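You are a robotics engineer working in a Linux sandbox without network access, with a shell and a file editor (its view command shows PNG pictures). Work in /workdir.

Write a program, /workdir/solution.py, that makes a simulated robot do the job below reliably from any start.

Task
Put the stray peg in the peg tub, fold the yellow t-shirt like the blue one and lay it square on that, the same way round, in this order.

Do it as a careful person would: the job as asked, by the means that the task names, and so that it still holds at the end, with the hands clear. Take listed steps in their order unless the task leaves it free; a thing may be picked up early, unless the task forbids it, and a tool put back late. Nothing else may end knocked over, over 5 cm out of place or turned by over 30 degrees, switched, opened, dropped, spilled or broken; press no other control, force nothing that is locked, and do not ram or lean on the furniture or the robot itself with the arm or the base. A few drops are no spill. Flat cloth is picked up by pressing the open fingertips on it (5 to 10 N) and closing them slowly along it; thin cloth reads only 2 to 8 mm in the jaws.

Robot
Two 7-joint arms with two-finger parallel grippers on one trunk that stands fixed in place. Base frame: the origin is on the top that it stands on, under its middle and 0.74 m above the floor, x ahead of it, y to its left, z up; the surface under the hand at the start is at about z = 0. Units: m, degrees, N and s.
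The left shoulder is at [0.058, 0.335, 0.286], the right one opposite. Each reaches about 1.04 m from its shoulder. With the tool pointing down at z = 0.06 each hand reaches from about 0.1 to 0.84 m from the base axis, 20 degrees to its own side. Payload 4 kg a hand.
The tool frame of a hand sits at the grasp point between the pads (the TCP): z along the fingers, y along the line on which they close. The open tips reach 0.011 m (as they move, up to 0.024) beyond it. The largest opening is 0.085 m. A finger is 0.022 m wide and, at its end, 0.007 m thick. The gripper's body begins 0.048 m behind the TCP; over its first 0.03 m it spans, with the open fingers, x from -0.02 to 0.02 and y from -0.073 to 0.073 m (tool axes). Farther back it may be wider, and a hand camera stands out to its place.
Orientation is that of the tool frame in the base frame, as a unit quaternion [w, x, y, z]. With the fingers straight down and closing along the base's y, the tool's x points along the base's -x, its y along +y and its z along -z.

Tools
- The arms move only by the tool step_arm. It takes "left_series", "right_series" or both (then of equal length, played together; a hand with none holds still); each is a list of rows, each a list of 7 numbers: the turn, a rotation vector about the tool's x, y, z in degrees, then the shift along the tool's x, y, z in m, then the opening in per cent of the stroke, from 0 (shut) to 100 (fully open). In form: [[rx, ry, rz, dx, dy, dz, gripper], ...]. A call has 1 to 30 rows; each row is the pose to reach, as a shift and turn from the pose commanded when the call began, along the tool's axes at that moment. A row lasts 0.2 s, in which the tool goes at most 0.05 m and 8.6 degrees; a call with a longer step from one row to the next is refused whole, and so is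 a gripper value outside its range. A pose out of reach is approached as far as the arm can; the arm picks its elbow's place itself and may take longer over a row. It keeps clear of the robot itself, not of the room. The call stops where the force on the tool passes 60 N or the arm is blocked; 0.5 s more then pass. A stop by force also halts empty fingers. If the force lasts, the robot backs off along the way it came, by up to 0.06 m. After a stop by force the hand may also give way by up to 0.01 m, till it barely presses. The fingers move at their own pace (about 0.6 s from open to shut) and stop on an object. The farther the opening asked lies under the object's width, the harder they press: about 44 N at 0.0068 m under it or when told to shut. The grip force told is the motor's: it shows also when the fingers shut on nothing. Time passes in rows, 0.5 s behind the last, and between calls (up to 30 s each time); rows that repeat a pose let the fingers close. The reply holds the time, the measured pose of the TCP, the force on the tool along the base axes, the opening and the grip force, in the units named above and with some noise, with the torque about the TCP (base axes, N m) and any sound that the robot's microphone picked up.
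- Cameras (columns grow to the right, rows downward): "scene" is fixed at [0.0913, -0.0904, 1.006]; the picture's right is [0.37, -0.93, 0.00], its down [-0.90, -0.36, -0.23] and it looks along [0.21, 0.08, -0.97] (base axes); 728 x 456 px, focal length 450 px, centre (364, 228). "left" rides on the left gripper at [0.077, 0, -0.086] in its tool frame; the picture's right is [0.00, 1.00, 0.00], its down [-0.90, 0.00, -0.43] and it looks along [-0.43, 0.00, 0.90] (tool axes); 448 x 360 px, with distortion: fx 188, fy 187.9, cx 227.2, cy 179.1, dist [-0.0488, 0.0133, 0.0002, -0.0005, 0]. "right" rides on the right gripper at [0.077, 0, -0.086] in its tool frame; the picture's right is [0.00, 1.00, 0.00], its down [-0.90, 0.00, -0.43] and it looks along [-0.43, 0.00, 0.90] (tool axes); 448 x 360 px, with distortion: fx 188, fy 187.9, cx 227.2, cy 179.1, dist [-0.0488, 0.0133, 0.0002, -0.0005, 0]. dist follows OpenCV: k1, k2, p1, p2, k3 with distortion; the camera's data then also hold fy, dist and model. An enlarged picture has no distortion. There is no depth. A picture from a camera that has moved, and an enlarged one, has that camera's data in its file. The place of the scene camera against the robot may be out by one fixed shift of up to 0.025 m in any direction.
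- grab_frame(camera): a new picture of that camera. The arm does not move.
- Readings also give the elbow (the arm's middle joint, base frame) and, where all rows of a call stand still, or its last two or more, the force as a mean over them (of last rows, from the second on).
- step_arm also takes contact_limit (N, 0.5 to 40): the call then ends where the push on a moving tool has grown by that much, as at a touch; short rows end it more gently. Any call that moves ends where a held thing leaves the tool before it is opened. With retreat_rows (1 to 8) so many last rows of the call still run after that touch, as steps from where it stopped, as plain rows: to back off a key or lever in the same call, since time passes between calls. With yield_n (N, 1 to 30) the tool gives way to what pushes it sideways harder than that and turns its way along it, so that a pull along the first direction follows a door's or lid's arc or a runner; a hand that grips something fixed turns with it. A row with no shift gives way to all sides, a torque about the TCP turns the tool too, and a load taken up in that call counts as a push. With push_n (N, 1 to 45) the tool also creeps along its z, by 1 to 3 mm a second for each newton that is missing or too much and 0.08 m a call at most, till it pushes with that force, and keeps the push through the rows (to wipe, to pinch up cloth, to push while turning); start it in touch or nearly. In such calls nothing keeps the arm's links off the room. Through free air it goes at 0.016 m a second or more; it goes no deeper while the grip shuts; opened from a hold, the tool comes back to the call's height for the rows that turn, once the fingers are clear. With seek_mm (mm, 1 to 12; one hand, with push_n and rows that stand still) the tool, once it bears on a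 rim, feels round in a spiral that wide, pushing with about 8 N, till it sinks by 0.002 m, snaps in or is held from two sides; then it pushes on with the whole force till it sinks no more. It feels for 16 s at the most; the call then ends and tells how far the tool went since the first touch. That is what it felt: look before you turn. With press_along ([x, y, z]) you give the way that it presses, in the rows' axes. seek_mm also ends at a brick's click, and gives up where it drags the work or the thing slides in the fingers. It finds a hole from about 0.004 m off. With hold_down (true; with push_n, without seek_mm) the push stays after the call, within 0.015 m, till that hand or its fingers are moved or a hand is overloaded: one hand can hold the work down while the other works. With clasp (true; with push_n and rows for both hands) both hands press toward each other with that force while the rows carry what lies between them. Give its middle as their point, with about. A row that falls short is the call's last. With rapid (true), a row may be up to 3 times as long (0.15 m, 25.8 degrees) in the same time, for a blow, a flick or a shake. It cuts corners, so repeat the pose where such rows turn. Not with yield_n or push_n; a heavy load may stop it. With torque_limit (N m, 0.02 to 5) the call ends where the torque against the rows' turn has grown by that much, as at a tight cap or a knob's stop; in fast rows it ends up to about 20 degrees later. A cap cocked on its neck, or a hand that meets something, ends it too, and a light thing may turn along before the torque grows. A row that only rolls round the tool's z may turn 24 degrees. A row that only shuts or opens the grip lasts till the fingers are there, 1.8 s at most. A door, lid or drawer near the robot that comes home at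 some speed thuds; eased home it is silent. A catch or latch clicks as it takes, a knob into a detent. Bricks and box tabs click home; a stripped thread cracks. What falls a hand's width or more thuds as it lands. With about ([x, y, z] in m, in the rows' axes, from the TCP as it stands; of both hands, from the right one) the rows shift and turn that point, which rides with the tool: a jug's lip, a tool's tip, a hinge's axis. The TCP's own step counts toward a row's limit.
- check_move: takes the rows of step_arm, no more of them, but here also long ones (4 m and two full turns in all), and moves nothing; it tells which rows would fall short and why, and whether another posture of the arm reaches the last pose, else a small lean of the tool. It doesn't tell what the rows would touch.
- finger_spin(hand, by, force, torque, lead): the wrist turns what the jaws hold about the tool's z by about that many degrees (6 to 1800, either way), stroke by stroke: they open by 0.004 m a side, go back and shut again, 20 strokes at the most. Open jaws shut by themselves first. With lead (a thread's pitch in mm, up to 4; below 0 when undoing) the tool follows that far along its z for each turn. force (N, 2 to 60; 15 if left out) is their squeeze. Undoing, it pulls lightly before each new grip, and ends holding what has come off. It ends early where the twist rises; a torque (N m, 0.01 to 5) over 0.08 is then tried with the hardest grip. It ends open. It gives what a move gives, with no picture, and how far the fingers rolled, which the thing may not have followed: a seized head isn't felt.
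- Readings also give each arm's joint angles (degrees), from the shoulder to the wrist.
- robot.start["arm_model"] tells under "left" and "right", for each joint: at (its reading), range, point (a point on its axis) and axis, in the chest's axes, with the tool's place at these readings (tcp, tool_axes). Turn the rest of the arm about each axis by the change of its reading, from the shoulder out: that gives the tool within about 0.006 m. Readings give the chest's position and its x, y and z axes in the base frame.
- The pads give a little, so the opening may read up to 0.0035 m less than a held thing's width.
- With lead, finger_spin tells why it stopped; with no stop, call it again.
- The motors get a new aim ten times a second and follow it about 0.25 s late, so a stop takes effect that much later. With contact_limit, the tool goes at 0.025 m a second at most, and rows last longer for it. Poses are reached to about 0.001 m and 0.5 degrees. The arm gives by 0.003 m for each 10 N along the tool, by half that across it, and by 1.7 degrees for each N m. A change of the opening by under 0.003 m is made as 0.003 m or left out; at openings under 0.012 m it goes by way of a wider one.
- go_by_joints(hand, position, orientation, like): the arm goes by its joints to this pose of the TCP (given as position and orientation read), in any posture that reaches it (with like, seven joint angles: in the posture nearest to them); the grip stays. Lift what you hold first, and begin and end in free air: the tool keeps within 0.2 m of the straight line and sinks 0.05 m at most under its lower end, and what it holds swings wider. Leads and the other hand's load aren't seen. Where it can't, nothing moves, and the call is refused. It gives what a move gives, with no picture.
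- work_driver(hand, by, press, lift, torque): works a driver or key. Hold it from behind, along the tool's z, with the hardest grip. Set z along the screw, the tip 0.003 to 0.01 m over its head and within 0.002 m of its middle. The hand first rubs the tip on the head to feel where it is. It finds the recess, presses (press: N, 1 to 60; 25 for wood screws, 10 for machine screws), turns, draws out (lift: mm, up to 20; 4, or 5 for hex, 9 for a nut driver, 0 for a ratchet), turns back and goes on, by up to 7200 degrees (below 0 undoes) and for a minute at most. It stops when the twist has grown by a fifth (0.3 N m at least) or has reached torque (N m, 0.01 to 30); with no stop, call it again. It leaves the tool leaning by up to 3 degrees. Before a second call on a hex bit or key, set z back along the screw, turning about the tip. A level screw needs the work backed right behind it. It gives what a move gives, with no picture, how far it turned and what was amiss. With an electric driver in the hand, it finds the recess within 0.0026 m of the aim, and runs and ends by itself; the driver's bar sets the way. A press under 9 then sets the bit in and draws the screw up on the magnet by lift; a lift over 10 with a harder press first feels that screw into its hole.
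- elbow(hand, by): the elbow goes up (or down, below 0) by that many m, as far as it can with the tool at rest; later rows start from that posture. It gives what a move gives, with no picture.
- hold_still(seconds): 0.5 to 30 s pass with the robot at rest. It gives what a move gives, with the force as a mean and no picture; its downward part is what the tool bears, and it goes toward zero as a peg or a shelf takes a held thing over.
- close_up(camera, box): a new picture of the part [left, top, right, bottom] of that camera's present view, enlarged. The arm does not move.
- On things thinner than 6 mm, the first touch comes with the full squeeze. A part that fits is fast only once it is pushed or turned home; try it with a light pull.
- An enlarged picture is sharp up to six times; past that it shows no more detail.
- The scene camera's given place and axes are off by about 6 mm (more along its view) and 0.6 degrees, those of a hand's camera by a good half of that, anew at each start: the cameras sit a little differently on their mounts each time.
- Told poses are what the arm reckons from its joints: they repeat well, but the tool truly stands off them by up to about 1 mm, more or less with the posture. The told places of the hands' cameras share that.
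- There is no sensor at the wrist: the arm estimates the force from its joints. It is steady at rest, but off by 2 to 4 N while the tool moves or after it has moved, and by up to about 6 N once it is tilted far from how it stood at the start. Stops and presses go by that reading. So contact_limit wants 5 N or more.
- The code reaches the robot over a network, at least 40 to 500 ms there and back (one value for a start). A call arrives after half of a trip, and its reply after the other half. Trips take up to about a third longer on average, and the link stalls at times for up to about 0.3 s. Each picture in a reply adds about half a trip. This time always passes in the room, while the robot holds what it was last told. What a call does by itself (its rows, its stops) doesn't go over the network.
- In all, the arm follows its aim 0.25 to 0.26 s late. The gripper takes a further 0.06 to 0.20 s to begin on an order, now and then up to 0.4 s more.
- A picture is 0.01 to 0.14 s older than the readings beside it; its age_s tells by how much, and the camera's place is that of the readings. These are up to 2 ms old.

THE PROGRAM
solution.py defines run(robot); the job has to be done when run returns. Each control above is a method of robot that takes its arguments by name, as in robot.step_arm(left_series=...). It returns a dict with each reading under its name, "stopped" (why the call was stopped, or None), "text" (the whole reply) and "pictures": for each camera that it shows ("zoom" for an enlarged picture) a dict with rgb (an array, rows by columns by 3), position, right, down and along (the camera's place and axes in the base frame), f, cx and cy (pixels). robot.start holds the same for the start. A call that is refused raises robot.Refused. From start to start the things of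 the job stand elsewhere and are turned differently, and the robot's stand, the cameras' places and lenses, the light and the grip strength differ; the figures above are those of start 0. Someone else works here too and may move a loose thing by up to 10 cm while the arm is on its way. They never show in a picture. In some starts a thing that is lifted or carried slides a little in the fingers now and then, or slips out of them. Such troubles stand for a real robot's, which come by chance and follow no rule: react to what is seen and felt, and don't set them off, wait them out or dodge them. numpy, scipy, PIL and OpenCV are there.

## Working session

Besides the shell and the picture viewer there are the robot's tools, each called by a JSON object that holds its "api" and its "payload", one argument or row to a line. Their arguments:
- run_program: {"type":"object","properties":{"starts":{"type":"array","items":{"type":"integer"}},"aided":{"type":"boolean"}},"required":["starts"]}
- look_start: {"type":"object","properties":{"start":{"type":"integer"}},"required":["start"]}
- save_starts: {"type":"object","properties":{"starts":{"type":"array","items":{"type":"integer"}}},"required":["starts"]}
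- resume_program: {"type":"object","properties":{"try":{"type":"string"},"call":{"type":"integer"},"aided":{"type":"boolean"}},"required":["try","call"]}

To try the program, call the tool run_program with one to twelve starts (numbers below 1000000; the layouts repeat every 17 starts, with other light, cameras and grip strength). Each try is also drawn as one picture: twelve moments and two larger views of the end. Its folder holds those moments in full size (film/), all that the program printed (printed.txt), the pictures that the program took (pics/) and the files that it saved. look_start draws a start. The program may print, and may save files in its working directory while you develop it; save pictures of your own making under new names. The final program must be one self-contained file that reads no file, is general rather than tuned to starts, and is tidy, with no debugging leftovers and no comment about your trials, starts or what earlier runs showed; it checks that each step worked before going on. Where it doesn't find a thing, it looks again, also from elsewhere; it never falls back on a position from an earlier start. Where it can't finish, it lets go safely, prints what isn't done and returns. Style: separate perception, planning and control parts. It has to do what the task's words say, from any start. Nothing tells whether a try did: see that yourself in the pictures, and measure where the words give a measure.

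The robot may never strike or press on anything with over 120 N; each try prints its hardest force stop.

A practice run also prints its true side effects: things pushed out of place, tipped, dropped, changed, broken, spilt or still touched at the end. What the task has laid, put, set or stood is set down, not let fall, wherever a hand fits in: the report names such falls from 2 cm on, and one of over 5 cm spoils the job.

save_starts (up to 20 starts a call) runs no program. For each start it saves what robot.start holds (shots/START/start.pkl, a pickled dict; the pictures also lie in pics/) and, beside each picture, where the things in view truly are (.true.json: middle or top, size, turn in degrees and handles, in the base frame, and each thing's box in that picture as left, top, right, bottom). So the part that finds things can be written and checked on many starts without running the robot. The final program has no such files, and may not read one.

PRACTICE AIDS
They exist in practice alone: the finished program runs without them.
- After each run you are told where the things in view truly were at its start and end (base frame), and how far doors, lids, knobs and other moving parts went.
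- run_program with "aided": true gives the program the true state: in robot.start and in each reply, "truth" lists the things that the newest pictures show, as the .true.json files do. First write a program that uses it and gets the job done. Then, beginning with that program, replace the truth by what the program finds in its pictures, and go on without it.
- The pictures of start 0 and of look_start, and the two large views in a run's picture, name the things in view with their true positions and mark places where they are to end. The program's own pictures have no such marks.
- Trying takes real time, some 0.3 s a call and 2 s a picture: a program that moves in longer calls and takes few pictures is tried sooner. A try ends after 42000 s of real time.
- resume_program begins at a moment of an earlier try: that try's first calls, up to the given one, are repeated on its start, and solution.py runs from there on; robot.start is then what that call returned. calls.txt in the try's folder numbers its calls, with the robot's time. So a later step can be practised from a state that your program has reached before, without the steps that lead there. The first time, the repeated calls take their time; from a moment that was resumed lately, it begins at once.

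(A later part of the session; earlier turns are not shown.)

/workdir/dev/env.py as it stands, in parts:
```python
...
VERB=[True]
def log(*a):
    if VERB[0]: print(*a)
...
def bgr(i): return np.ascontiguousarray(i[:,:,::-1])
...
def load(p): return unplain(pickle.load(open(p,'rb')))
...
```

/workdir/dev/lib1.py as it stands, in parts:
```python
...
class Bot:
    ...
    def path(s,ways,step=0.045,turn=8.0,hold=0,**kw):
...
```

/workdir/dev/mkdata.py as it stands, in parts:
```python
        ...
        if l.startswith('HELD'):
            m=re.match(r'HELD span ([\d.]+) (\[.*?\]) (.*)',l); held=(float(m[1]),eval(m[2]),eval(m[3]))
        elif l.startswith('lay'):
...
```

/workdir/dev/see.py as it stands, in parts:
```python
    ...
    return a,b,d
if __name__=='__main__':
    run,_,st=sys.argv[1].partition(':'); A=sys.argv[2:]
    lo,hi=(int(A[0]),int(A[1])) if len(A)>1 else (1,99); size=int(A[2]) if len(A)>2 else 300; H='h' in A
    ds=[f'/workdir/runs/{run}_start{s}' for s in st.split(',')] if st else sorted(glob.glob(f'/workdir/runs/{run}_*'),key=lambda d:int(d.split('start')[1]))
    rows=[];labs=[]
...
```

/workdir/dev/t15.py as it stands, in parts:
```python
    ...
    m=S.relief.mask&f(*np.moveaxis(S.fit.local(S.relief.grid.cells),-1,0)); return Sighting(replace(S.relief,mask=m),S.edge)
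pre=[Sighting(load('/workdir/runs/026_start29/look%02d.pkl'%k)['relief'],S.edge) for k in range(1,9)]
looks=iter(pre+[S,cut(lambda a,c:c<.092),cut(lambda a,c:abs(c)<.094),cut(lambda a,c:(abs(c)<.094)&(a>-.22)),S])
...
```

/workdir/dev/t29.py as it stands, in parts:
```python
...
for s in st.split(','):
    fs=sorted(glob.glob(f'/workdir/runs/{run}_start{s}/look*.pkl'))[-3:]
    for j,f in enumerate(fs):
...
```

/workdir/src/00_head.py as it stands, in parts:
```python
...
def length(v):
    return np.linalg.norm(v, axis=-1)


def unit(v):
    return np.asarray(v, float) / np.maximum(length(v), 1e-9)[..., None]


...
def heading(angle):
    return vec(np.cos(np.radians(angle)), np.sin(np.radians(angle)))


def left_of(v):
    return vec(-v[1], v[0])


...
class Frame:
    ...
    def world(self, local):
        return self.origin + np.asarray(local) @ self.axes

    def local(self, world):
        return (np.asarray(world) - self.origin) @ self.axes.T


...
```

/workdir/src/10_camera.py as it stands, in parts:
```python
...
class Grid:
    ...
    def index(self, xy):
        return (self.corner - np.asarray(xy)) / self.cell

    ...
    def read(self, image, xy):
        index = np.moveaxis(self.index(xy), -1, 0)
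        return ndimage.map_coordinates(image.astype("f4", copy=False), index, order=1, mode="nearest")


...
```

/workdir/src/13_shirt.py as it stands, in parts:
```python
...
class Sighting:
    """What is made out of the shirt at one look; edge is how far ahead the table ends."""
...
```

View /workdir/pics/b.png

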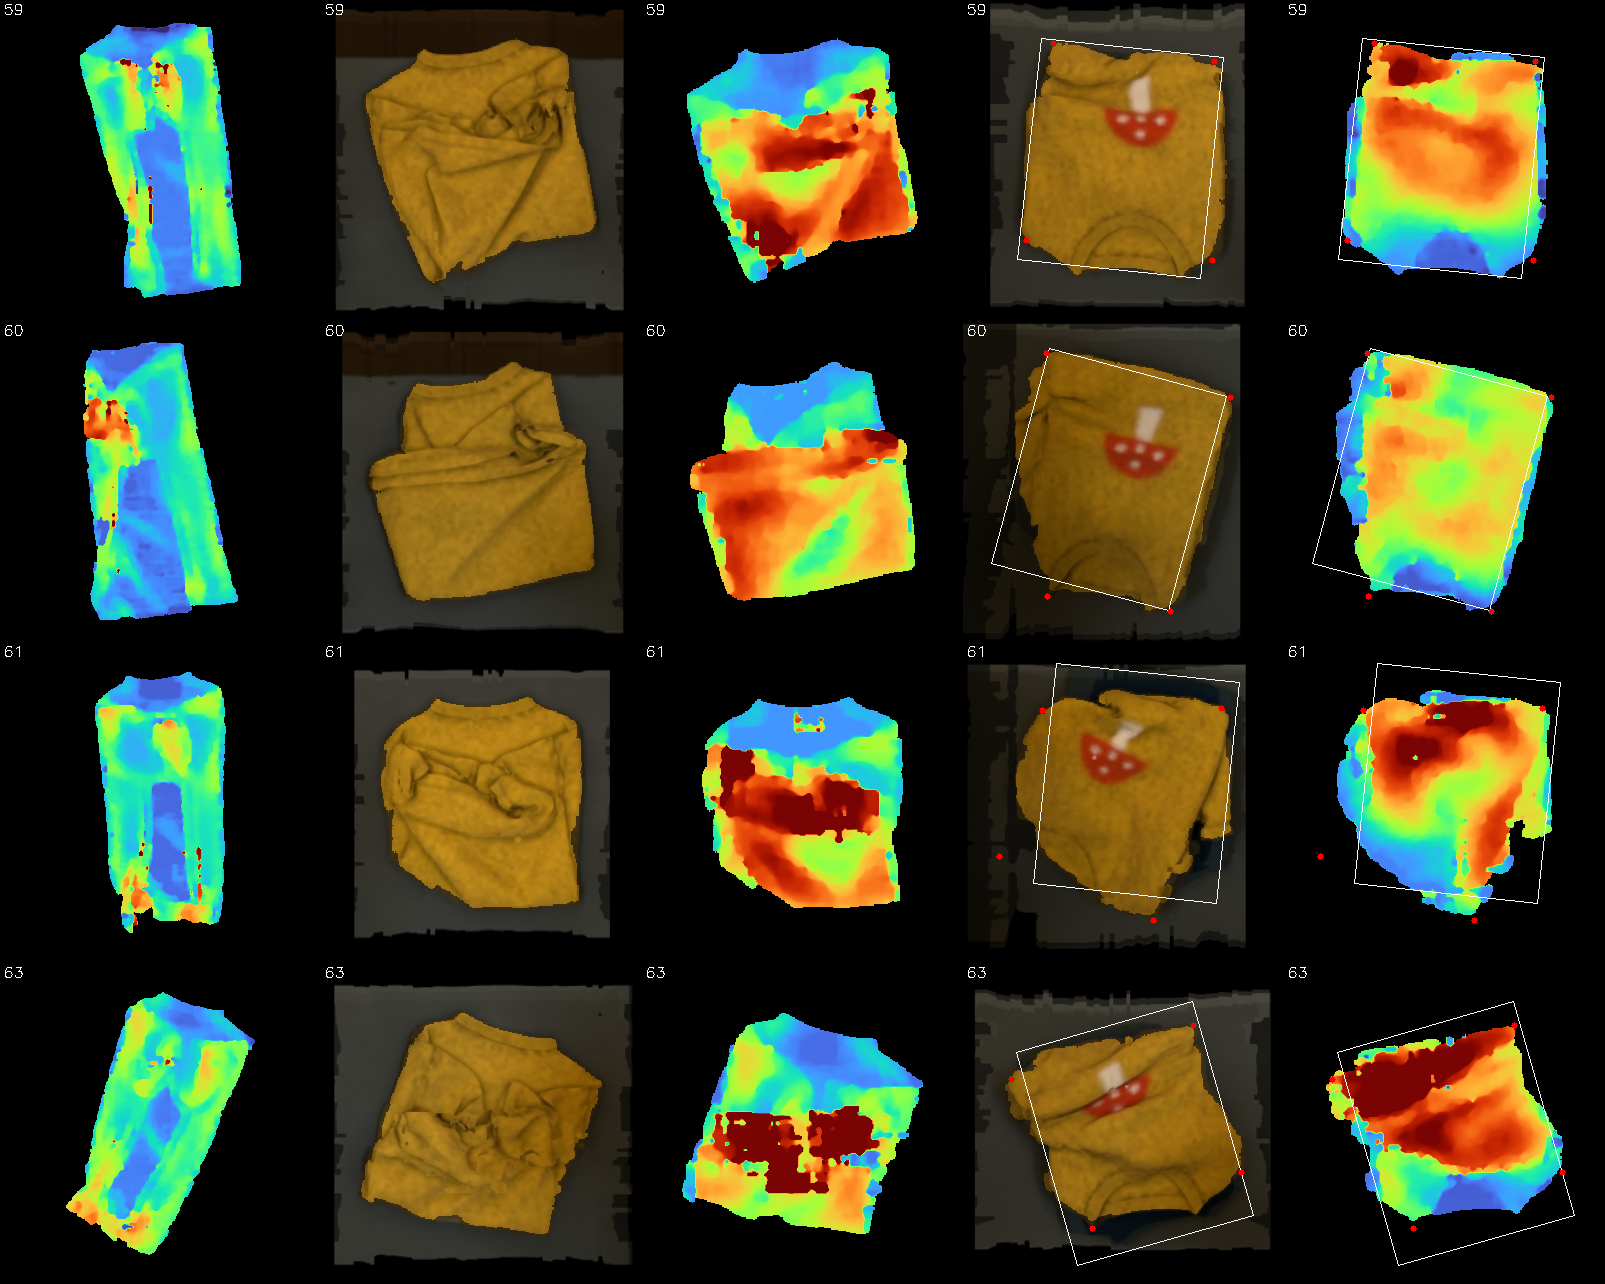

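View /workdir/pics/a.png

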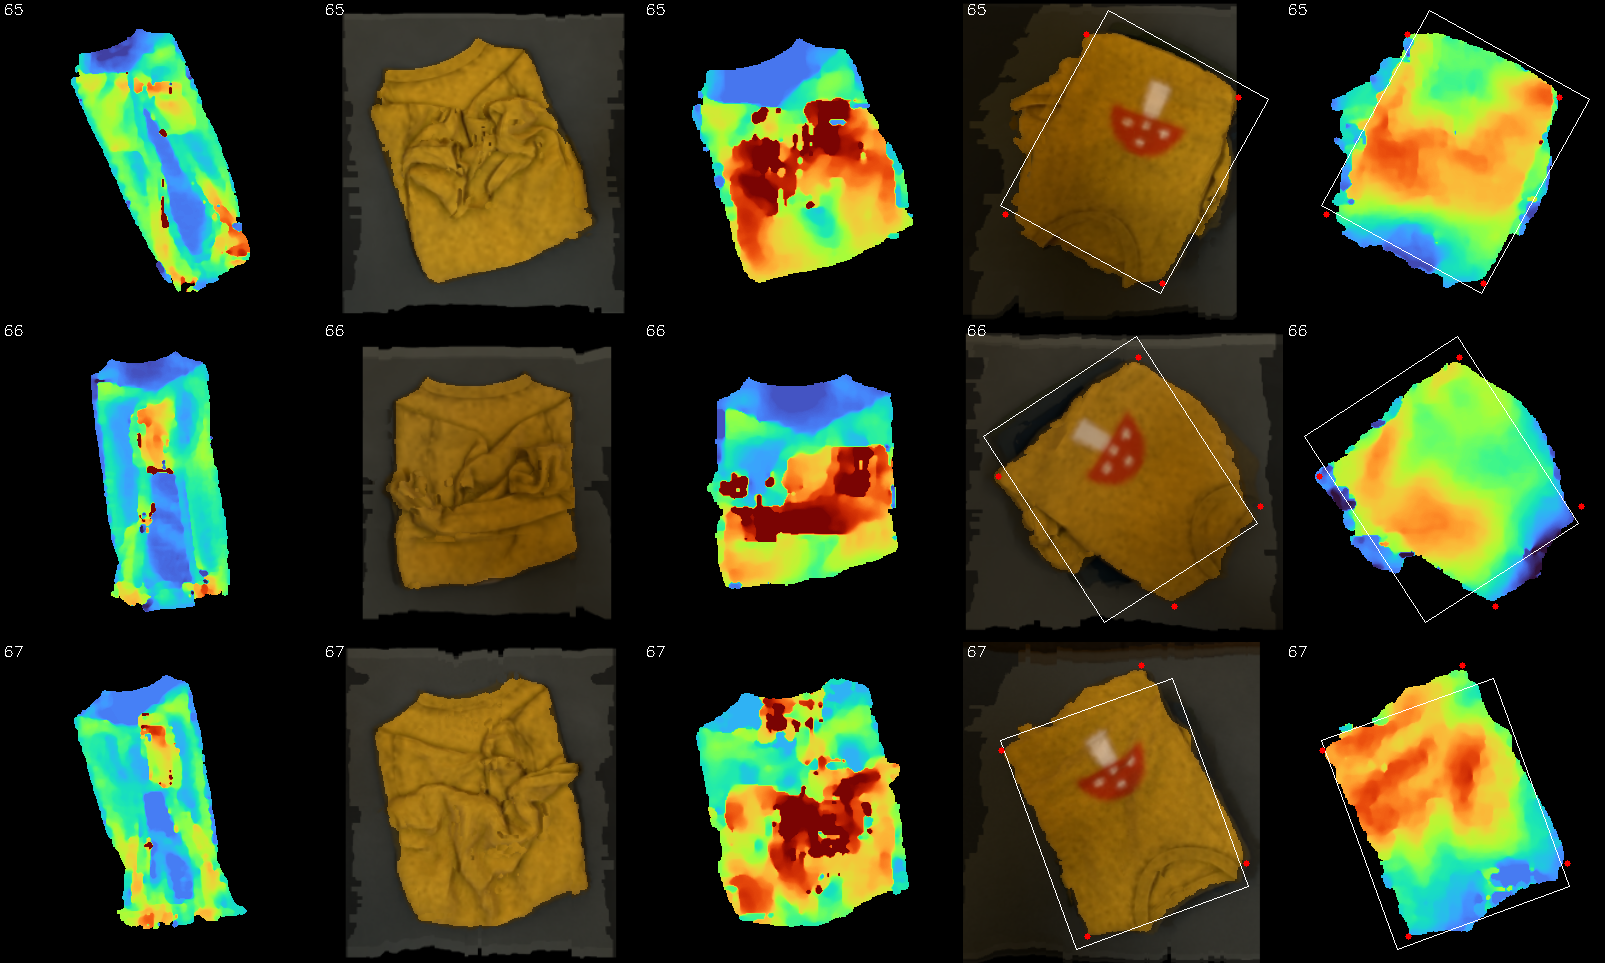

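```bash
cd /workdir; sed -n '/HELD span 0.417/,+8p' runs/029_start62/log.txt | cut -c1-330; grep -B8 -m1 'HELD' runs/029_start62/log.txt | cut -c1-260; grep -m1 layout runs/029_start62/log.txt; echo; sed -n '/STRIP/,$p' runs/029_start63/log.txt | cut -c1-260; ls runs/029_start63 runs/029_start63/film; tail -30 runs/029_start63/calls.txt | cut -c1-120
```

```text
HELD span 0.417 [1.6, 3.2] {'left': [39, 38, 11, 42, 19], 'right': [27, 41, 44, 3, 27]}
lay corners ['left', 'right'] 0.405 [0.17 0.18] -5
  [54.8 653s] | l [0.244 0.377 0.069] s29 l[-15.  -6.] d[0. 0. 0.] g1.2 F[1.9, 0.7, 4.3] e0.37 | r [ 0.207 -0.026  0.063] s-23 l[ 0. -0.] d[0. 0. 0.] g3.2 F[0.5, 3.9, -1.0] e-0.15 
    >> ['stopped in row 22 (left hand): the force on the tool passed its limit at 67 N (the readings are from after the stop); the commanded pose is now the measured one'] [[-12.4, 25.4, 5.9, 137.0, -6.5, 34.2, -4.9], [65.0, 28.4, 1.3, 125.8, -1.1, 25.6, -85.6]]
  [58.0 756s] | l [0.219 0.379 0.13 ] s29 l[-15.  -6.] d[ 0.  0. -1.] g22.3 F[0.8, 0.1, 0.8] e0.36 | r [ 0.183 -0.024  0.126] s-23 l[ 0. -0.] d[ 1. -1.  1.] g22.1 F[-0.6, 3.0, -2.3] e-0.20
  [58.8 756s] | l [0.219 0.379 0.17 ] s29 l[-15.  -6.] d[ 1.  0. -0.] g22.3 F[0.6, 0.7, -0.9] e0.34 | r [ 0.202 -0.025  0.17 ] s-23 l[ 0. -0.] d[ 2. -1.  1.] g22.1 F[-1.8, 1.4, -2.4] e-0.24
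  [61.8 759s] | l [0.342 0.318 0.479] s0 l[0. 0.] d[ 2. -2. -1.] g84.8 F[0.5, 2.0, -3.9] e0.34 | r [0.322 0.02  0.461] s0 l[2. 0.] d[ 2. -1.  1.] g85.2 F[-1.2, 0.4, -1.5] e-0.23
LOOK 2 area 0.096 open 0.66 floor [-0.0049  0.0015  0.0018]
  flat? mis 16.0 ang 157 [0.8 0.6 0.4 0. ] up [0.0051 0.0157 0.0173]
  [32.4 47s] | r [ 0.3  -0.05  0.5 ] s-0 l[10.  0.] d[0. 0. 0.] g85.2 F[-0.7, 2.5, -1.2] e-0.30
LOOK 1 area 0.030 open 0.23 floor [0. 0. 0.]
  flat? mis 22.7 ang -58 [0.5 0.3 0.  0. ] down [0.0359 0.0497 0.0525]
PLAN corners {'left': ([0.233, 0.209], 84, [2.0, 20.0]), 'right': ([0.394, 0.075], 33, [0.0, 0.0])} [0.5 0.8] -50 0.39
  [36.8 65s] | l [0.231 0.188 0.08 ] s84 l[ 2. 20.] d[ 0. -0. -0.] g45.1 F[0.0, -0.8, -3.4] e0.16 | r [0.395 0.074 0.083] s33 l[0. 0.] d[ 0. -1. -1.] g45.1 F[-3.1, 3.2, -1.2] e-0.13
  [40.4 237s] | l [0.235 0.208 0.029] s84 l[ 2. 20.] d[ 2. -2.  4.] g1.9 F[2.3, 0.0, 7.5] e0.11 | r [0.395 0.075 0.028] s33 l[0. 0.] d[ 0. -0.  2.] g3.2 F[-1.0, 3.7, 2.8] e-0.11
  [44.0 372s] | l [0.419 0.243 0.461] s34 l[0. 0.] d[-1.  1.  1.] g1.6 F[0.2, 1.0, -0.3] e0.32 | r [0.419 0.038 0.459] s-18 l[4. 4.] d[-1. -0. -1.] g3.2 F[-0.8, 0.8, -2.3] e-0.20
  [49.2 484s] | l [0.42  0.349 0.46 ] s34 l[ 0. -0.] d[0. 0. 0.] g1.6 F[0.4, -4.0, -0.7] e0.33 | r [ 0.42  -0.068  0.46 ] s-17 l[1. 1.] d[0. 0. 0.] g3.2 F[0.7, 4.2, -4.9] e-0.25
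HELD span 0.417 [1.6, 3.2] {'left': [39, 38, 11, 42, 19], 'right': [27, 41, 44, 3, 27]}
layout Layout(table=Box(origin=array([0.215 , 0.1185]), angle=0.0, size=array([0.63 , 1.203]), top=0.0), tub=Box(origin=array([ 0.3472005 , -0.10025491]), angle=np.float64(77.27564239501953), size=array([0.13336299, 0.09343283]), top=0.04), pile=Box(origin=array([0.33034866, 0.45949539]), angle=np.float64(28.300756454467773), size=array([0.21024934, 0.17773964]), top=0.04))

STRIP [-0.421 -0.022] 70/-68 102/-102 99/-97 97/-93 93/-93 88/-91 80/-87 85/-80 wid=0.2 sid=0.4 hem=0.4
PLAN move {'left': ([0.165, 0.107], 55, [-18.0, -6.0]), 'right': ([0.103, -0.008], 15, [-12.0, 0.0])} [] 0 1.82
  [243.3 2407s] | l [0.182 0.115 0.082] s55 l[-18.  -6.] d[-1.  2.  1.] g45.2 F[0.5, -0.3, -0.3] e0.24 | r [ 0.116 -0.012  0.082] s15 l[-12.   0.] d[-0. -4.  0.] g45.2 F[-1.4, -0.7, 2.5] e-0.17
  [251.2 2565s] | l [0.164 0.11  0.029] s55 l[-18.  -6.] d[-1.  3.  3.] g4.3 F[1.1, 0.5, 7.0] e0.20 | r [ 0.103 -0.01   0.029] s15 l[-12.   0.] d[-0. -2.  3.] g6.3 F[-1.3, 1.1, 13.2] e-0.12
  [255.4 2684s] | l [0.368 0.032 0.055] s55 l[ 0. -6.] d[-0.  4.  0.] g4.3 F[-1.6, -0.9, -0.3] e0.16 | r [ 0.342 -0.103  0.055] s15 l[0. 0.] d[ 0. -4.  0.] g5.6 F[-1.0, 0.4, 1.7] e-0.21
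  [257.9 2752s] | l [0.378 0.028 0.117] s55 l[ 0. -6.] d[0. 3. 0.] g22.4 F[1.5, -1.7, -1.4] e0.18 | r [ 0.351 -0.106  0.117] s15 l[0. 0.] d[ 0. -4.  0.] g21.5 F[1.0, -0.5, 2.2] e-0.24
  [259.0 2770s] | l [0.378 0.029 0.17 ] s55 l[ 0. -6.] d[0. 3. 1.] g22.4 F[1.2, 0.3, -2.2] e0.21 | r [ 0.35  -0.105  0.171] s15 l[0. 0.] d[-0. -3.  1.] g21.5 F[-0.8, -1.8, 1.6] e-0.27
  [262.0 2773s] | l [0.38  0.212 0.481] s0 l[0. 0.] d[-0.  2.  1.] g85.1 F[0.0, -2.1, -0.2] e0.33 | r [ 0.38  -0.091  0.46 ] s0 l[0. 0.] d[-0. -1. -0.] g85.1 F[-1.6, -0.7, 1.7] e-0.28
LOOK 8 area 0.039 open 0.28 floor [ 0.0062 -0.0002 -0.0024]
PACKET -1.6 [-0.256 -0.03 ] 62/-42 99/-99 99/-102 99/-97 99/-101 len=0.3 wid=0.3 sid=0.3 squ=0.1
  [267.6 2779s] | l [0.399 0.415 0.481] s0 l[0. 0.] d[-1.  2.  1.] g85.1 F[-2.0, -0.9, -1.0] e0.35 | r [0.381 0.112 0.419] s0 l[4. 0.] d[ 1. -1. -1.] g85.1 F[-1.3, -0.6, 1.3] e-0.14
PILE Box(origin=array([0.43862761, 0.26351164]), angle=np.float64(18.004159927368164), size=array([0.22878556, 0.18809035]), top=np.float64(0.0423265390413166))
PLAN move {'left': ([0.342, 0.065], 68, [-6.0, -12.0]), 'right': ([0.279, -0.093], 68, [0.0, -6.0])} [] 0 1.09
  [274.7 2787s] | l [0.347 0.081 0.083] s68 l[ -6. -12.] d[-1.  3.  1.] g45.2 F[0.5, -0.4, 0.2] e0.20 | r [ 0.278 -0.092  0.083] s68 l[ 0. -6.] d[-1. -5. -0.] g45.2 F[0.0, -0.7, 1.7] e-0.22
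  [279.1 2938s] | l [0.342 0.067 0.029] s68 l[ -6. -12.] d[0. 2. 4.] g6.9 F[-0.8, 0.9, 6.7] e0.18 | r [ 0.281 -0.097  0.031] s68 l[ 0. -6.] d[ 2. -4.  5.] g6.9 F[1.3, -1.5, 14.0] e-0.18
  [286.2 3112s] | l [0.381 0.337 0.193] s108 l[-21.  -7.] d[-2.  3.  1.] g6.3 F[-0.2, -1.4, -0.2] e0.25 | r [0.435 0.169 0.19 ] s108 l[-12.   0.] d[-1. -4. -2.] g6.3 F[0.1, -1.1, 0.7] e-0.10
  [288.3 3164s] | l [0.477 0.369 0.078] s108 l[-21.  -7.] d[-2.  4.  3.] g6.9 F[-1.0, -0.3, 5.6] e0.26 | r [0.531 0.2   0.074] s108 l[-6. 12.] d[-1. -4. -1.] g6.3 F[-1.0, 0.3, 3.3] e-0.11
  [291.1 3226s] | l [0.489 0.372 0.138] s108 l[-21.  -7.] d[-2.  4.  1.] g21.5 F[0.5, 0.0, -1.2] e0.27 | r [0.542 0.203 0.134] s108 l[-6. 12.] d[-2. -4. -4.] g22.4 F[0.8, -1.5, 0.3] e-0.10
  [292.2 3239s] | l [0.489 0.372 0.171] s108 l[-21.  -7.] d[-1.  3.  1.] g21.5 F[-0.5, -1.0, -2.2] e0.27 | r [0.543 0.204 0.167] s108 l[-4. 14.] d[-0. -3. -3.] g22.4 F[0.1, -0.3, 1.1] e-0.11
  [296.2 3244s] | l [0.399 0.416 0.481] s0 l[0. 0.] d[-1.  2.  1.] g85.1 F[0.4, 0.3, -1.1] e0.36 | r [0.38  0.112 0.419] s0 l[4. 0.] d[-0. -2. -1.] g84.8 F[-0.1, 0.8, 3.0] e-0.12
  straighten right [65.0, 34.5, 24.9, 39.3, -11.3, 106.1, -47.9] [54.2, 34.1, -4.3, 38.6, 5.9, 105.3, -56.3]
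  [298.6 3246s] | r [0.38  0.113 0.42 ] s-0 l[ 4. -0.] d[0. 0. 0.] g84.8 F[-0.5, -1.1, 4.0] e-0.14
LOOK 9 area 0.034 open 0.24 floor [ 0.0062 -0.0002 -0.0024]
FINAL [-0.099  0.109] 110/-92 113/-91 101/-98 98/-103 8/-76 len=0.6 wid=0.2 sid=0.6 squ=0.6 edg=0.7 tur=0.8 col=0.2 smo=0.9
RESULT stacked
TRUTH {'name': 'yellow t-shirt', 'centre': [0.464, 0.275, 0.062], 'corners': [[0.34, 0.305, 0.05], [0.398, 0.151, 0.042], [0.55, 0.201, 0.072], [0.494, 0.389, 0.069]], 'top_z': 0.103, 'own_corners': [[0.389, 0.209, 0.043], [0.43, 0.31, 0.049], [0.443, 0.299, 0
done
runs/029_start63:
calib.pkl
calls.txt
film
film.png
hold01.pkl
hold02.pkl
hold03.pkl
hold04.pkl
hold05.pkl
hold06.pkl
hold07.pkl
hold08.pkl
log.txt
look01.pkl
look02.pkl
look03.pkl
look04.pkl
look05.pkl
look06.pkl
look07.pkl
look08.pkl
look09.pkl
pics
pile.pkl
printed.txt
solution.py

runs/029_start63/film:
00_0s.png
01_18s.png
02_41s.png
03_59s.png
04_84s.png
05_101s.png
06_130s.png
07_145s.png
08_179s.png
09_212s.png
10_264s.png
11_301s.png
130 236.8 s close_up
131 240.0 s check_move
132 243.3 s step_arm
133 251.2 s step_arm
134 255.4 s step_arm
135 257.9 s step_arm
136 259.0 s step_arm
137 262.0 s step_arm
138 262.4 s grab_frame
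139 263.0 s grab_frame
140 263.8 s close_up
141 264.4 s close_up
142 267.6 s step_arm
143 268.0 s grab_frame
144 268.6 s grab_frame
145 269.4 s close_up
146 270.1 s close_up
147 271.8 s check_move
148 274.7 s step_arm
149 279.1 s step_arm
150 286.2 s step_arm
151 288.3 s step_arm
152 291.1 s step_arm
153 292.2 s step_arm
154 296.2 s step_arm
155 298.6 s go_by_joints
156 299.0 s grab_frame
157 299.6 s grab_frame
158 300.4 s close_up
159 301.1 s close_up
```

View /workdir/runs/029_start63/film.png

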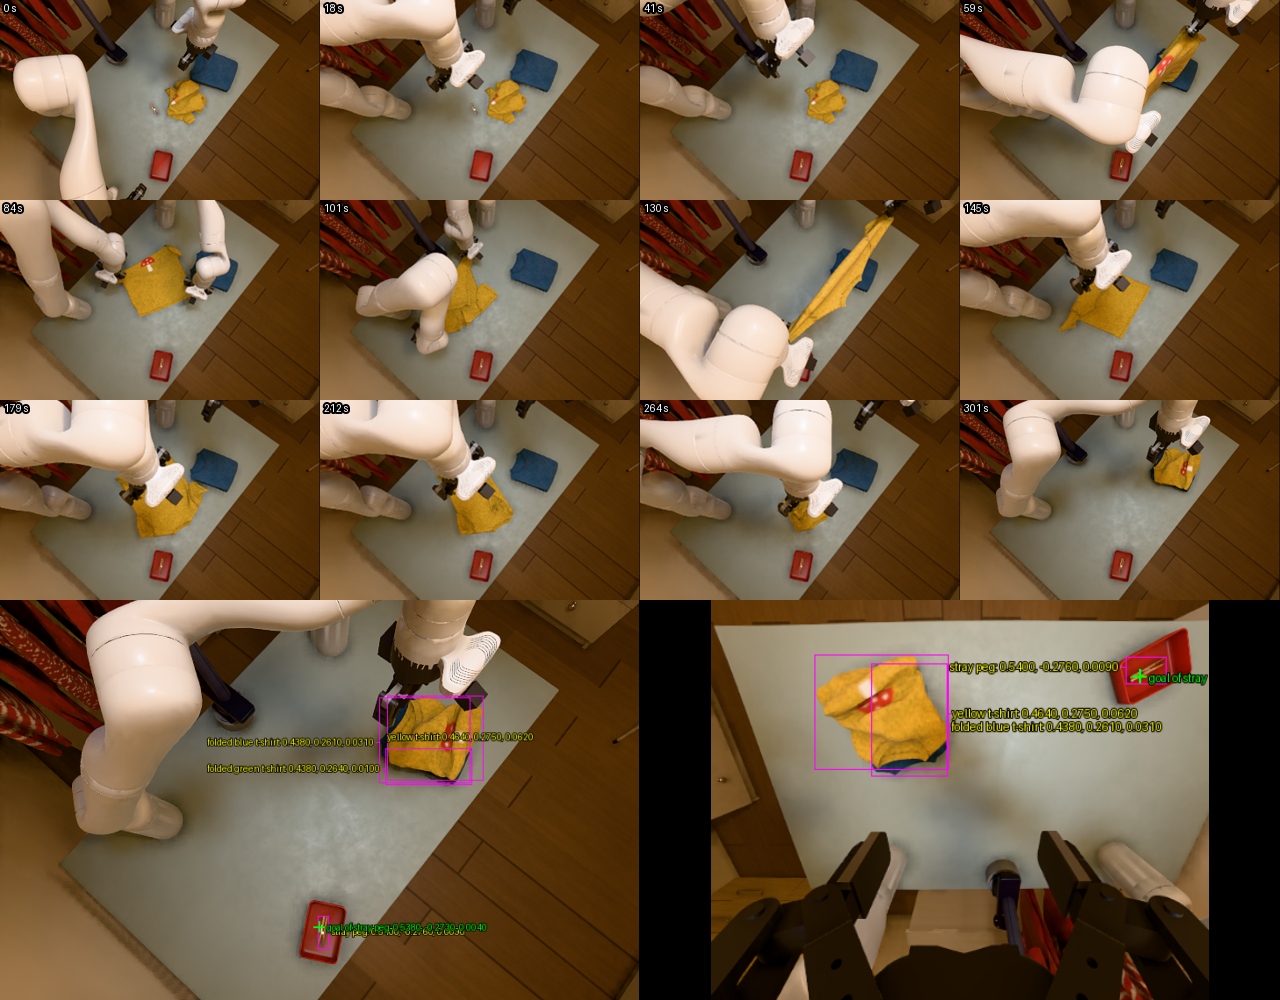

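```bash
cd /workdir; nproc; free -g | head -2; python3 -c "import mujoco" 2>&1; which gcc g++ cc clang; python3 -c "import numba" 2>&1; for r in 017_start10 021_start15 023_start11; do echo == $r; head -3 runs/$r/calls.txt | cut -c1-150; grep -E '^  \[' runs/$r/log.txt | cut -c1-75 | head -14; done
```

```text
2
               total        used        free      shared  buff/cache   available
Mem:               3           0           3           0           0           3
Traceback (most recent call last):
  File "<string>", line 1, in <module>
    import numba
ModuleNotFoundError: No module named 'numba'
== 017_start10
1 3.0 s step_arm
2 4.3 s step_arm
3 12.7 s step_arm
== 021_start15
1 1.2 s hold_still
2 4.7 s step_arm
3 7.6 s step_arm
  [4.7 3s] | l [0.532 0.224 0.46 ] s7 l[4. 0.] d[0. 0. 0.] g85.0 F[-1.2, -1
  [7.6 5s] | l [0.181 0.304 0.46 ] s10 l[16.  4.] d[0. 1. 0.] g85.0 F[0.9, 
  [9.7 7s] | l [0.324 0.174 0.3  ] s60 l[0. 0.] d[ 1. -0. -0.] g85.0 F[-1.2
  [13.5 10s] | l [0.446 0.34  0.46 ] s-11 l[0. 0.] d[ 0.  0. -0.] g85.0 F[0
  [15.1 11s] | l [0.465 0.297 0.46 ] s-25 l[0. 0.] d[ 0. -0. -0.] g85.0 F[1
  [18.8 13s] | l [0.494 0.297 0.46 ] s71 l[0. 0.] d[ 0.  0. -0.] g85.0 F[-1
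  [20.9 15s] | l [0.482 0.234 0.459] s-7 l[0. 0.] d[ 0. -0. -1.] g85.0 F[-0
  [24.2 17s] | l [0.498 0.363 0.15 ] s3 l[0. 0.] d[ 1. -0. -0.] g85.0 F[-0.
  [27.4 20s] | l [0.278 0.282 0.3  ] s67 l[0. 0.] d[ 0.  0. -0.] g85.0 F[0.
  [30.4 22s] | l [0.331 0.335 0.46 ] s51 l[0. 0.] d[ 0. -0. -0.] g85.0 F[-0
  [35.3 25s] | l [0.331 0.335 0.46 ] s51 l[0. 0.] d[ 0. -0. -0.] g85.0 F[-0
  [36.9 26s] | r [ 0.52  -0.095  0.15 ] s-76 l[0. 0.] d[ 1.  0. -0.] g85.0 
  [39.4 28s] | l [0.264 0.322 0.46 ] s70 l[0. 0.] d[ 0.  0. -0.] g85.0 F[-0
  [42.5 30s] | l [0.29  0.269 0.3  ] s18 l[0. 0.] d[ 0. -0. -0.] g85.0 F[-1
== 023_start11
1 1.1 s hold_still
2 3.6 s step_arm
3 3.9 s grab_frame
  [3.6 2s] | l [0.4   0.289 0.42 ] s-90 l[0. 0.] d[ 0. -1.  0.] g85.2 F[-1.
  [8.0 7s] | l [0.4  0.25 0.5 ] s0 l[8. 0.] d[-0. -0.  0.] g85.2 F[0.4, 1.3
  [12.9 10s] | r [ 0.4  -0.05  0.5 ] s0 l[8. 2.] d[0. 0. 0.] g85.2 F[-1.1, 
  [18.4 17s] | l [0.34  0.21  0.379] s0 l[-8.  0.] d[ 0. -1. -1.] g85.2 F[0
  [20.4 19s] | l [0.34 0.21 0.38] s0 l[-8. -0.] d[0. 0. 0.] g85.2 F[0.7, 0.
  [25.2 23s] | r [0.129 0.092 0.118] s80 l[-10. -42.] d[ 2.  1. -0.] g50.1 
  [30.0 28s] | r [ 0.106 -0.008  0.026] s80 l[-10. -46.] d[1. 2. 0.] g12.3 
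  [31.2 29s] | r [ 0.106 -0.008  0.11 ] s80 l[-10. -46.] d[ 2.  1. -1.] g12
  [33.7 32s] | r [ 0.35  -0.099  0.13 ] s77 l[0. 0.] d[2. 1. 0.] g12.3 F[-2
  [35.4 34s] | r [ 0.35  -0.097  0.044] s77 l[0. 0.] d[2. 2. 2.] g12.0 F[-3
  [36.6 35s] | r [ 0.35  -0.097  0.044] s78 l[0. 0.] d[0. 0. 0.] g12.0 F[-2
  [39.3 37s] | r [ 0.348 -0.1    0.22 ] s78 l[0. 0.] d[-0. -1.  1.] g27.9 F
  [42.0 40s] | l [0.358 0.25  0.5  ] s0 l[8. 0.] d[-2.  0. -0.] g85.2 F[-1.
  [46.6 45s] | l [0.213 0.135 0.082] s-66 l[-4. 10.] d[-3.  2. -1.] g45.3 Fwhich: no gcc in (/usr/local/sbin:/usr/local/bin:/usr/sbin:/usr/bin:/sbin:/bin)
which: no g++ in (/usr/local/sbin:/usr/local/bin:/usr/sbin:/usr/bin:/sbin:/bin)
which: no cc in (/usr/local/sbin:/usr/local/bin:/usr/sbin:/usr/bin:/sbin:/bin)
which: no clang in (/usr/local/sbin:/usr/local/bin:/usr/sbin:/usr/bin:/sbin:/bin)
```

```bash
cd /workdir; for r in 023_start11 024_start10 026_start29 029_start59 029_start66; do echo == $r; grep -E '^  \[' runs/$r/log.txt | sed -E 's/^  \[([0-9.]+) ([0-9]+)s.*/\1:\2/' | sed -n '14,60p' | tr '\n' ' '; echo;  grep -E '^  \[' runs/$r/log.txt | tail -1 | cut -c1-20; done; for d in runs/029_*; do stat -c '%y %n' $d/calib.pkl $d/log.txt $d/film.png | cut -c12-19 | tr '\n' ' '; grep -E '^  \[' $d/log.txt | tail -1 | cut -c1-20; done
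```

```text
== 023_start11
46.6:45 49.9:75 53.4:107 55.4:109 
  [55.4 109s] | l [0
== 024_start10
34.8:37 38.5:42 41.9:77 46.9:153 50.3:202 51.7:221 57.6:300 61.0:336 61.8:339 64.0:340 65.5:342 69.8:347 73.3:370 77.3:400 79.2:414 84.9:459 87.7:475 89.7:476 92.1:478 93.6:480 95.8:481 
  [95.8 481s] | l [0
== 026_start29
42.5:41 46.0:82 49.3:127 50.8:147 57.2:238 60.4:268 62.2:269 65.5:272 68.3:274 70.4:275 72.1:277 76.8:284 80.2:323 84.9:392 86.7:413 93.3:482 95.3:500 97.1:503 100.5:505 102.3:506 104.0:509 105.8:511 110.9:516 118.5:603 122.3:645 124.0:662 130.5:730 132.6:746 133.8:748 136.9:750 140.2:752 141.9:754 143.5:756 148.9:763 152.1:797 156.7:849 158.6:868 164.1:929 167.8:959 168.9:960 171.7:962 173.3:964 178.3:970 181.5:995 186.5:1041 190.1:1070 195.9:1125 
  [303.4 1678s] | l 
== 029_start59
38.0:58 40.1:74 43.5:258 47.8:422 53.2:527 58.8:668 62.0:778 63.0:779 66.8:782 69.0:785 73.0:792 76.5:906 79.8:1024 82.6:1117 87.8:1286 90.5:1348 91.4:1359 94.3:1361 98.6:1368 101.8:1412 105.5:1465 107.7:1490 112.9:1556 115.7:1587 117.5:1589 120.2:1591 122.9:1593 125.9:1598 129.2:1636 132.2:1685 134.1:1707 140.7:1787 143.4:1820 144.3:1828 147.1:1831 150.7:1837 158.4:1849 162.1:1911 165.2:1965 168.0:1996 168.8:1997 171.3:1999 178.8:2012 182.2:2076 184.8:2142 187.5:2196 188.6:2196 
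  [257.2 3061s] | r 
== 029_start66
44.7:62 46.4:65 48.1:68 50.9:71 56.0:76 62.6:108 66.2:270 71.3:494 75.5:608 79.4:768 86.2:1062 88.5:1149 89.6:1160 92.9:1163 95.1:1165 97.4:1167 103.8:1176 107.2:1257 110.7:1363 113.1:1409 119.6:1498 122.2:1534 123.3:1535 126.5:1537 128.6:1539 134.6:1545 139.1:1606 142.5:1658 144.9:1688 151.5:1770 154.4:1809 155.6:1816 159.7:1819 163.0:1821 169.9:1830 173.2:1879 176.8:1938 179.2:1969 185.3:2060 187.8:2116 188.9:2128 192.1:2130 194.9:2133 197.4:2135 202.4:2143 205.7:2205 209.1:2284 
  [355.0 4082s] | l 
11:34:02 12:47:16 00:00:00   [339.2 4414s] | l 
11:33:24 12:24:08 00:00:00   [257.2 3061s] | r 
11:33:53 12:25:30 00:00:00   [255.5 3113s] | l 
11:33:30 12:27:23 00:00:00   [310.2 3257s] | l 
11:33:56 12:40:18 00:00:00   [314.7 3997s] | l 
11:33:28 12:27:14 00:00:00   [298.6 3246s] | r 
11:33:56 12:42:45 00:00:00   [385.3 4148s] | l 
11:33:31 12:29:52 00:00:00   [364.2 3406s] | l 
11:33:24 12:41:07 00:00:00   [355.0 4082s] | l 
11:34:00 12:46:55 00:00:00   [392.6 4390s] | r 
11:33:28 12:43:40 00:00:00   [376.9 4237s] | l 
11:33:58 12:44:23 00:00:00   [313.7 4240s] | l 
```

```bash
cd /workdir/dev; cat > t33.py <<'E'
"""t33.py RUN:starts : flat, half, strip in colour + height (shirt frame upright)"""
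from see import *
run,_,st=sys.argv[1].partition(':'); ims=[];labs=[]
def upright(R,F,size=(330,400),hm=.04,cell=.0013,mid=-.21):
    u,v=np.meshgrid((np.arange(size[0])-size[0]/2)*cell,(np.arange(size[1])-size[1]/2)*cell)
    P=F.world(np.stack([mid-v,-u],-1)); idx=R.grid.index(P)[...,::-1].astype('f4')
    m=cv2.remap(R.mask.astype('u1'),idx,None,cv2.INTER_NEAREST)>0
    a=cv2.remap(R.rgb.astype('f4'),idx,None,cv2.INTER_LINEAR); a=np.where(m[...,None],a*1.25,a*.45)
    h=cv2.remap(R.height.astype('f4'),idx,None,cv2.INTER_LINEAR)
    b=cv2.applyColorMap(np.clip((h+0.003)/hm*255,0,255).astype('u1'),cv2.COLORMAP_TURBO)*m[...,None]
    def px(p):
        l=F.local(np.array(p)[:2]); return int(round(size[0]/2-l[1]/cell)),int(round(size[1]/2-(l[0]-mid)/cell))
    return bgr(np.clip(a,0,255).astype('u1')),b.astype('u1'),px
def marks(f,ims,px):
    hf=f.replace('look','hold')
    if os.path.exists(hf):
        for h,q in load(hf).pinches.items():
            n=heading(q.side+90)*q.gap/2
            for im in ims: cv2.line(im,px(q.p[:2]-n),px(q.p[:2]+n),(0,255,0) if h=='left' else (255,255,255),1)
if __name__=='__main__':
  for s in st.split(','):
    fs=sorted(glob.glob(f'/workdir/runs/{run}_start{s}/look*.pkl'))[-5:-2]
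    for j,f in enumerate(fs):
        d=load(f); R=d['relief']
        if j==0: F=Sighting(R,d['layout'].edge).fit
        a,b,px=upright(R,F,size=([370,290,200][j],400)); marks(f,(a,b),px); ims+=[a,b]
  rows=[np.hstack(ims[k:k+6]) for k in range(0,len(ims),6)]
  cv2.imwrite('/workdir/pics/a.png',np.vstack(rows))
E
python3 t33.py 029:59,63,65 >/dev/null
```

```text
(no output)
```

View /workdir/pics/a.png

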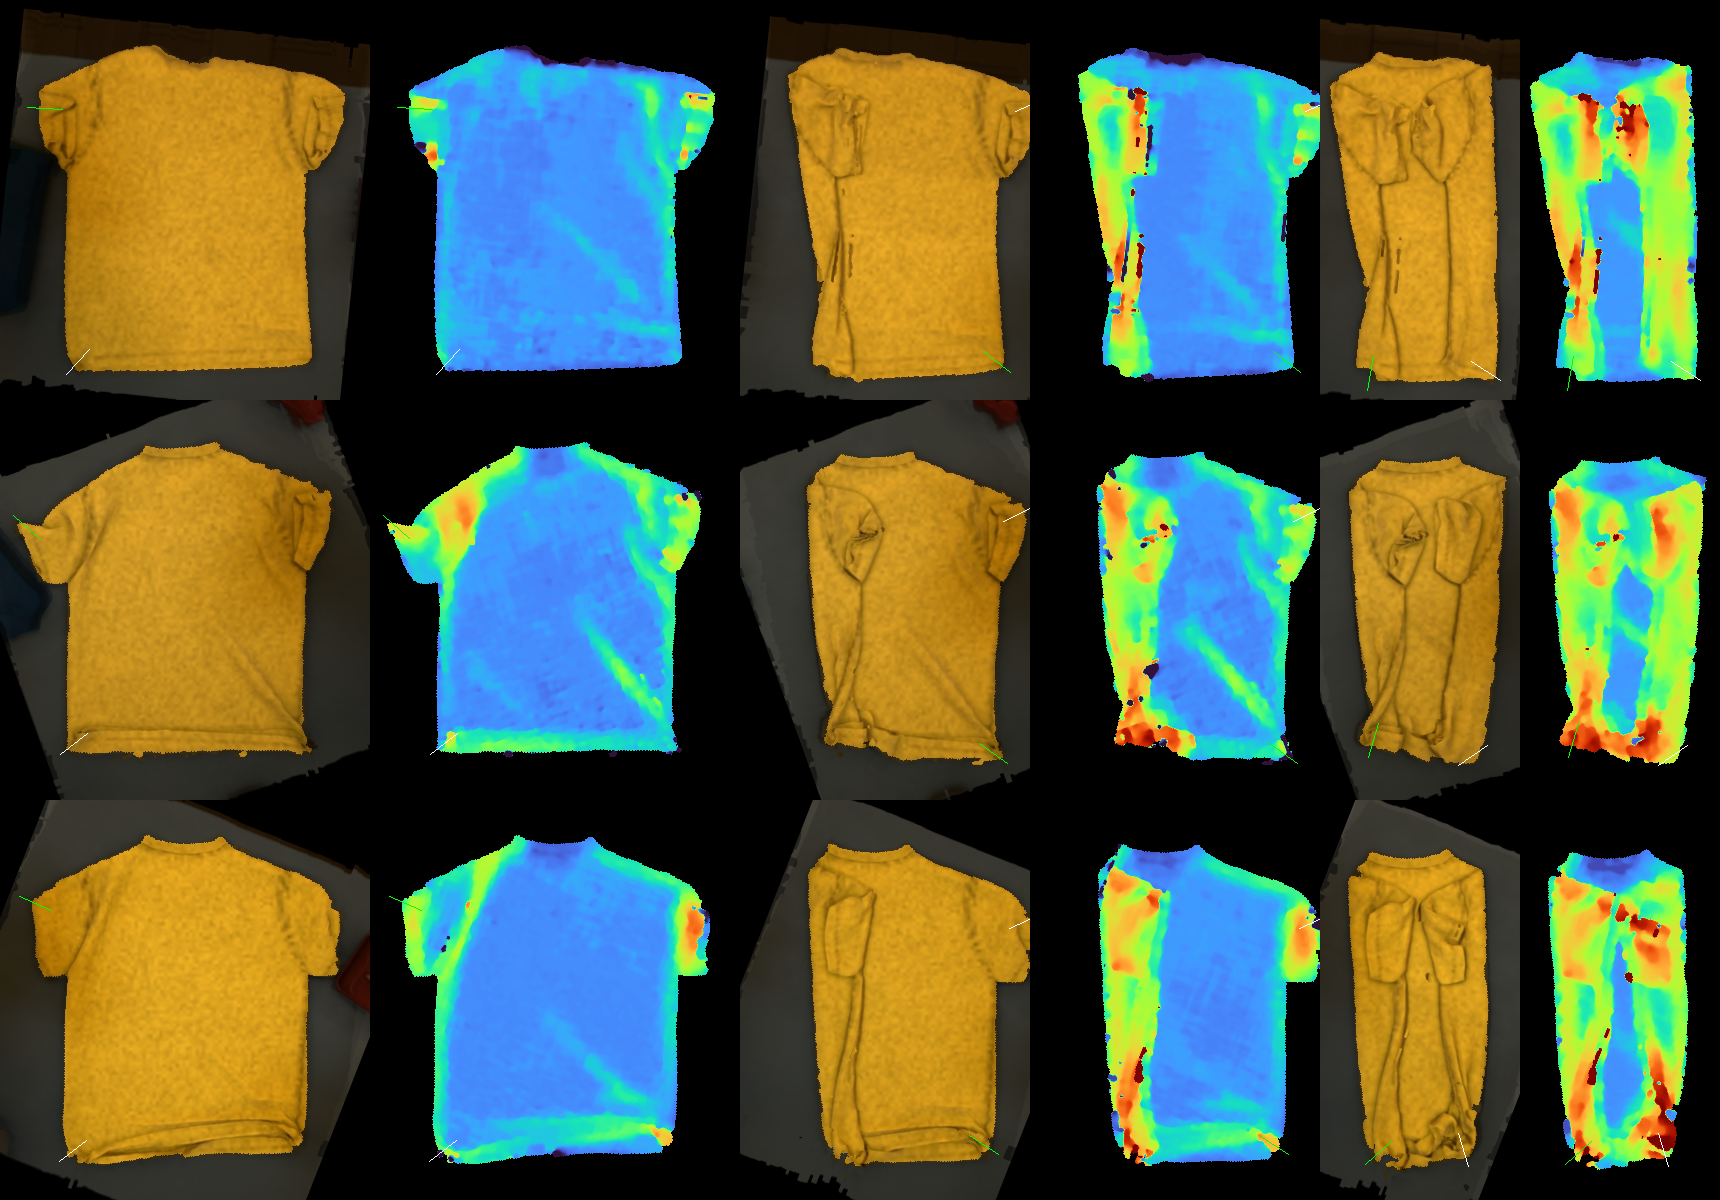

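```bash
cd /workdir/dev; cat > t34.py <<'E'
"""hem holds: pinch geometry against the cuff that results"""
from see import *
import re
VERB[0]=False
def cuff(R,t):
    a,b=np.array(t['own_corners'])[:2,:2]; n=left_of(unit(b-a)); n*=np.sign((np.array(t['centre'][:2])-a)@n)
    P=a+(b-a)*np.linspace(.15,.85,15)[:,None]; Q=P[:,None]+np.arange(-.04,.04,.003)[:,None]*n
    H=R.grid.read(R.height*R.mask,Q); return np.median(np.sort(H,1)[:,-3])*1000,n,a,b
for run in sys.argv[1:]:
  for d in sorted(glob.glob(f'/workdir/runs/{run}_*')):
    txt=open(d+'/log.txt').read()
    for f in sorted(glob.glob(d+'/hold*.pkl')):
        H=load(f); k=int(f[-6:-4])
        if getattr(H,'kind','')!='hem' or not os.path.exists(d+'/look%02d.pkl'%(k+1)): continue
        seg=txt.split('LOOK %d '%k)[1].split('LOOK')[0]; m=re.search(r'HELD span ([\d.]+) (\[.*?\])',seg)
        if not m: continue
        A,B=load(d+'/look%02d.pkl'%k),load(d+'/look%02d.pkl'%(k+1)); t=A['truth'].get('yellow t-shirt')
        if not t: continue
        c0,n,a,b=cuff(A['relief'],t); c1=cuff(B['relief'],B['truth']['yellow t-shirt'])[0]; o=[]
        for h,q in H.pinches.items():
            c,e=(a,b) if length(q.p[:2]-a)<length(q.p[:2]-b) else (b,a); u=unit(e-c)
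            ang=np.degrees(np.arctan2(q.inward@n,q.inward@u)) if hasattr(q,'inward') else 0
            o.append('(%3.0f %3.0f a%3.0f)'%((q.p[:2]-c)@u*1000,(q.p[:2]-c)@n*1000,ang))
        fl=re.search(r'flat\? mis ([\d.]+)',txt.split('LOOK %d '%(k+1))[1])
        print(d[-11:].replace('_start',':'),k,*o,'M' if 'MISSED' in seg else ' ',m[1],m[2],'cuff %.0f -> %.0f'%(c0,c1),fl and fl[1])
E
python3 t34.py 028 029; python3 see.py 029:58,62,64,68,69 -6 99 275
```

```text
028:47 4 ( -5   5 a 42) ( 15  -9 a 61)   0.318 [2.9, 3.1] cuff 6 -> 16 3.8
028:48 5 (  2   8 a 41) (  9   7 a 33)   0.317 [3.2, 2.0] cuff 7 -> 15 9.6
028:48 8 (  2   4 a 36) ( 32  -7 a103)   0.284 [3.2, 2.7] cuff 8 -> 12 5.5
028:49 3 ( -3   9 a 55) (-17  12 a 21)   0.297 [2.5, 2.5] cuff 6 -> 8 13.6
028:49 6 (-43  21 a 36) (-61 -29 a 38)   0.320 [2.8, 2.0] cuff 15 -> 9 13.3
028:50 4 (-23  -3 a 36) ( -3   8 a 36)   0.333 [2.4, 2.0] cuff 6 -> 13 12.9
028:50 8 (-16 -16 a 46) (-10  -0 a 39)   0.279 [2.4, 2.4] cuff 14 -> 12 15.2
028:51 5 (  5   8 a 62) (  5  11 a 38)   0.312 [3.6, 2.5] cuff 12 -> 13 10.0
028:51 7 (  9   5 a 53) ( -0   9 a 49)   0.319 [2.9, 2.5] cuff 6 -> 15 6.6
028:51 8 ( -8  -9 a 39) ( -1 -25 a 43)   0.314 [3.2, 2.9] cuff 15 -> 14 5.5
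028:54 5 (-125 -39 a 65) (-107  52 a 15)   0.313 [2.8, 3.2] cuff 6 -> 11 15.3
028:57 4 (  2   7 a 51) ( -1   6 a 43)   0.330 [2.0, 2.3] cuff 6 -> 15 6.2
028:57 6 (-23  17 a 30) (  5   5 a 45)   0.318 [2.6, 2.3] cuff 6 -> 15 9.2
028:57 8 ( 12   3 a 60) ( 10   8 a 41)   0.314 [3.3, 2.3] cuff 7 -> 13 9.8
029:59 4 (  5   4 a 55) ( 10   8 a 48)   0.325 [2.8, 2.0] cuff 7 -> 5 5.3
029:60 4 ( 10   4 a 51) (  8   5 a 42)   0.336 [3.2, 1.5] cuff 6 -> 14 8.0
029:61 4 ( 10   1 a 52) (  9   5 a 33)   0.302 [2.9, 2.9] cuff 6 -> 14 5.6
029:63 4 (  3   7 a 49) ( 10   7 a 48)   0.310 [2.6, 2.3] cuff 6 -> 12 6.2
029:64 7 ( 10   3 a 44) (  2   8 a 51)   0.307 [2.8, 2.4] cuff 6 -> 14 8.6
029:64 9 (  1   4 a 54) ( 10   5 a 53)   0.321 [2.8, 2.4] cuff 7 -> 14 12.1
029:65 4 (  2 -22 a 62) ( -0  13 a 49) M 0.303 [2.9, 1.6] cuff 10 -> 14 5.1
029:65 5 ( 10  12 a 57) (-12 -21 a 48)   0.291 [4.0, 3.2] cuff 14 -> 11 3.7
029:66 5 (  6   4 a 49) ( 10   7 a 41)   0.311 [2.9, 2.6] cuff 6 -> 12 6.0
029:67 4 (  6   6 a 48) ( 10   6 a 50)   0.325 [2.9, 2.5] cuff 6 -> 15 10.2
029:67 6 (  4   3 a 59) ( 11   7 a 43)   0.318 [2.9, 2.1] cuff 5 -> 12 7.7
029:67 8 (  4   4 a 60) ( 10   5 a 49)   0.316 [2.9, 2.9] cuff 5 -> 13 7.4
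029:68 3 ( 29 -139 a 94) (-152  58 a 13)   0.321 [2.3, 2.3] cuff 9 -> 6 7.0
029:68 4 (-12   4 a 48) (  6   6 a 43) M 0.315 [3.1, 2.1] cuff 6 -> 18 11.1
029:68 6 (  3   4 a 53) (  4   6 a 51)   0.318 [2.9, 2.3] cuff 5 -> 13 8.8
029:68 9 ( 14  -1 a 54) (  7   8 a 46)   0.312 [2.9, 2.3] cuff 6 -> 11 7.7
029:69 5 (  9   9 a 47) (  9   9 a 94)   0.338 [2.4, 2.7] cuff 6 -> 5 6.2
029:69 8 (  0 -21 a 39) ( -1 -11 a 41)   0.311 [4.4, 3.2] cuff 13 -> 25 9.9
```

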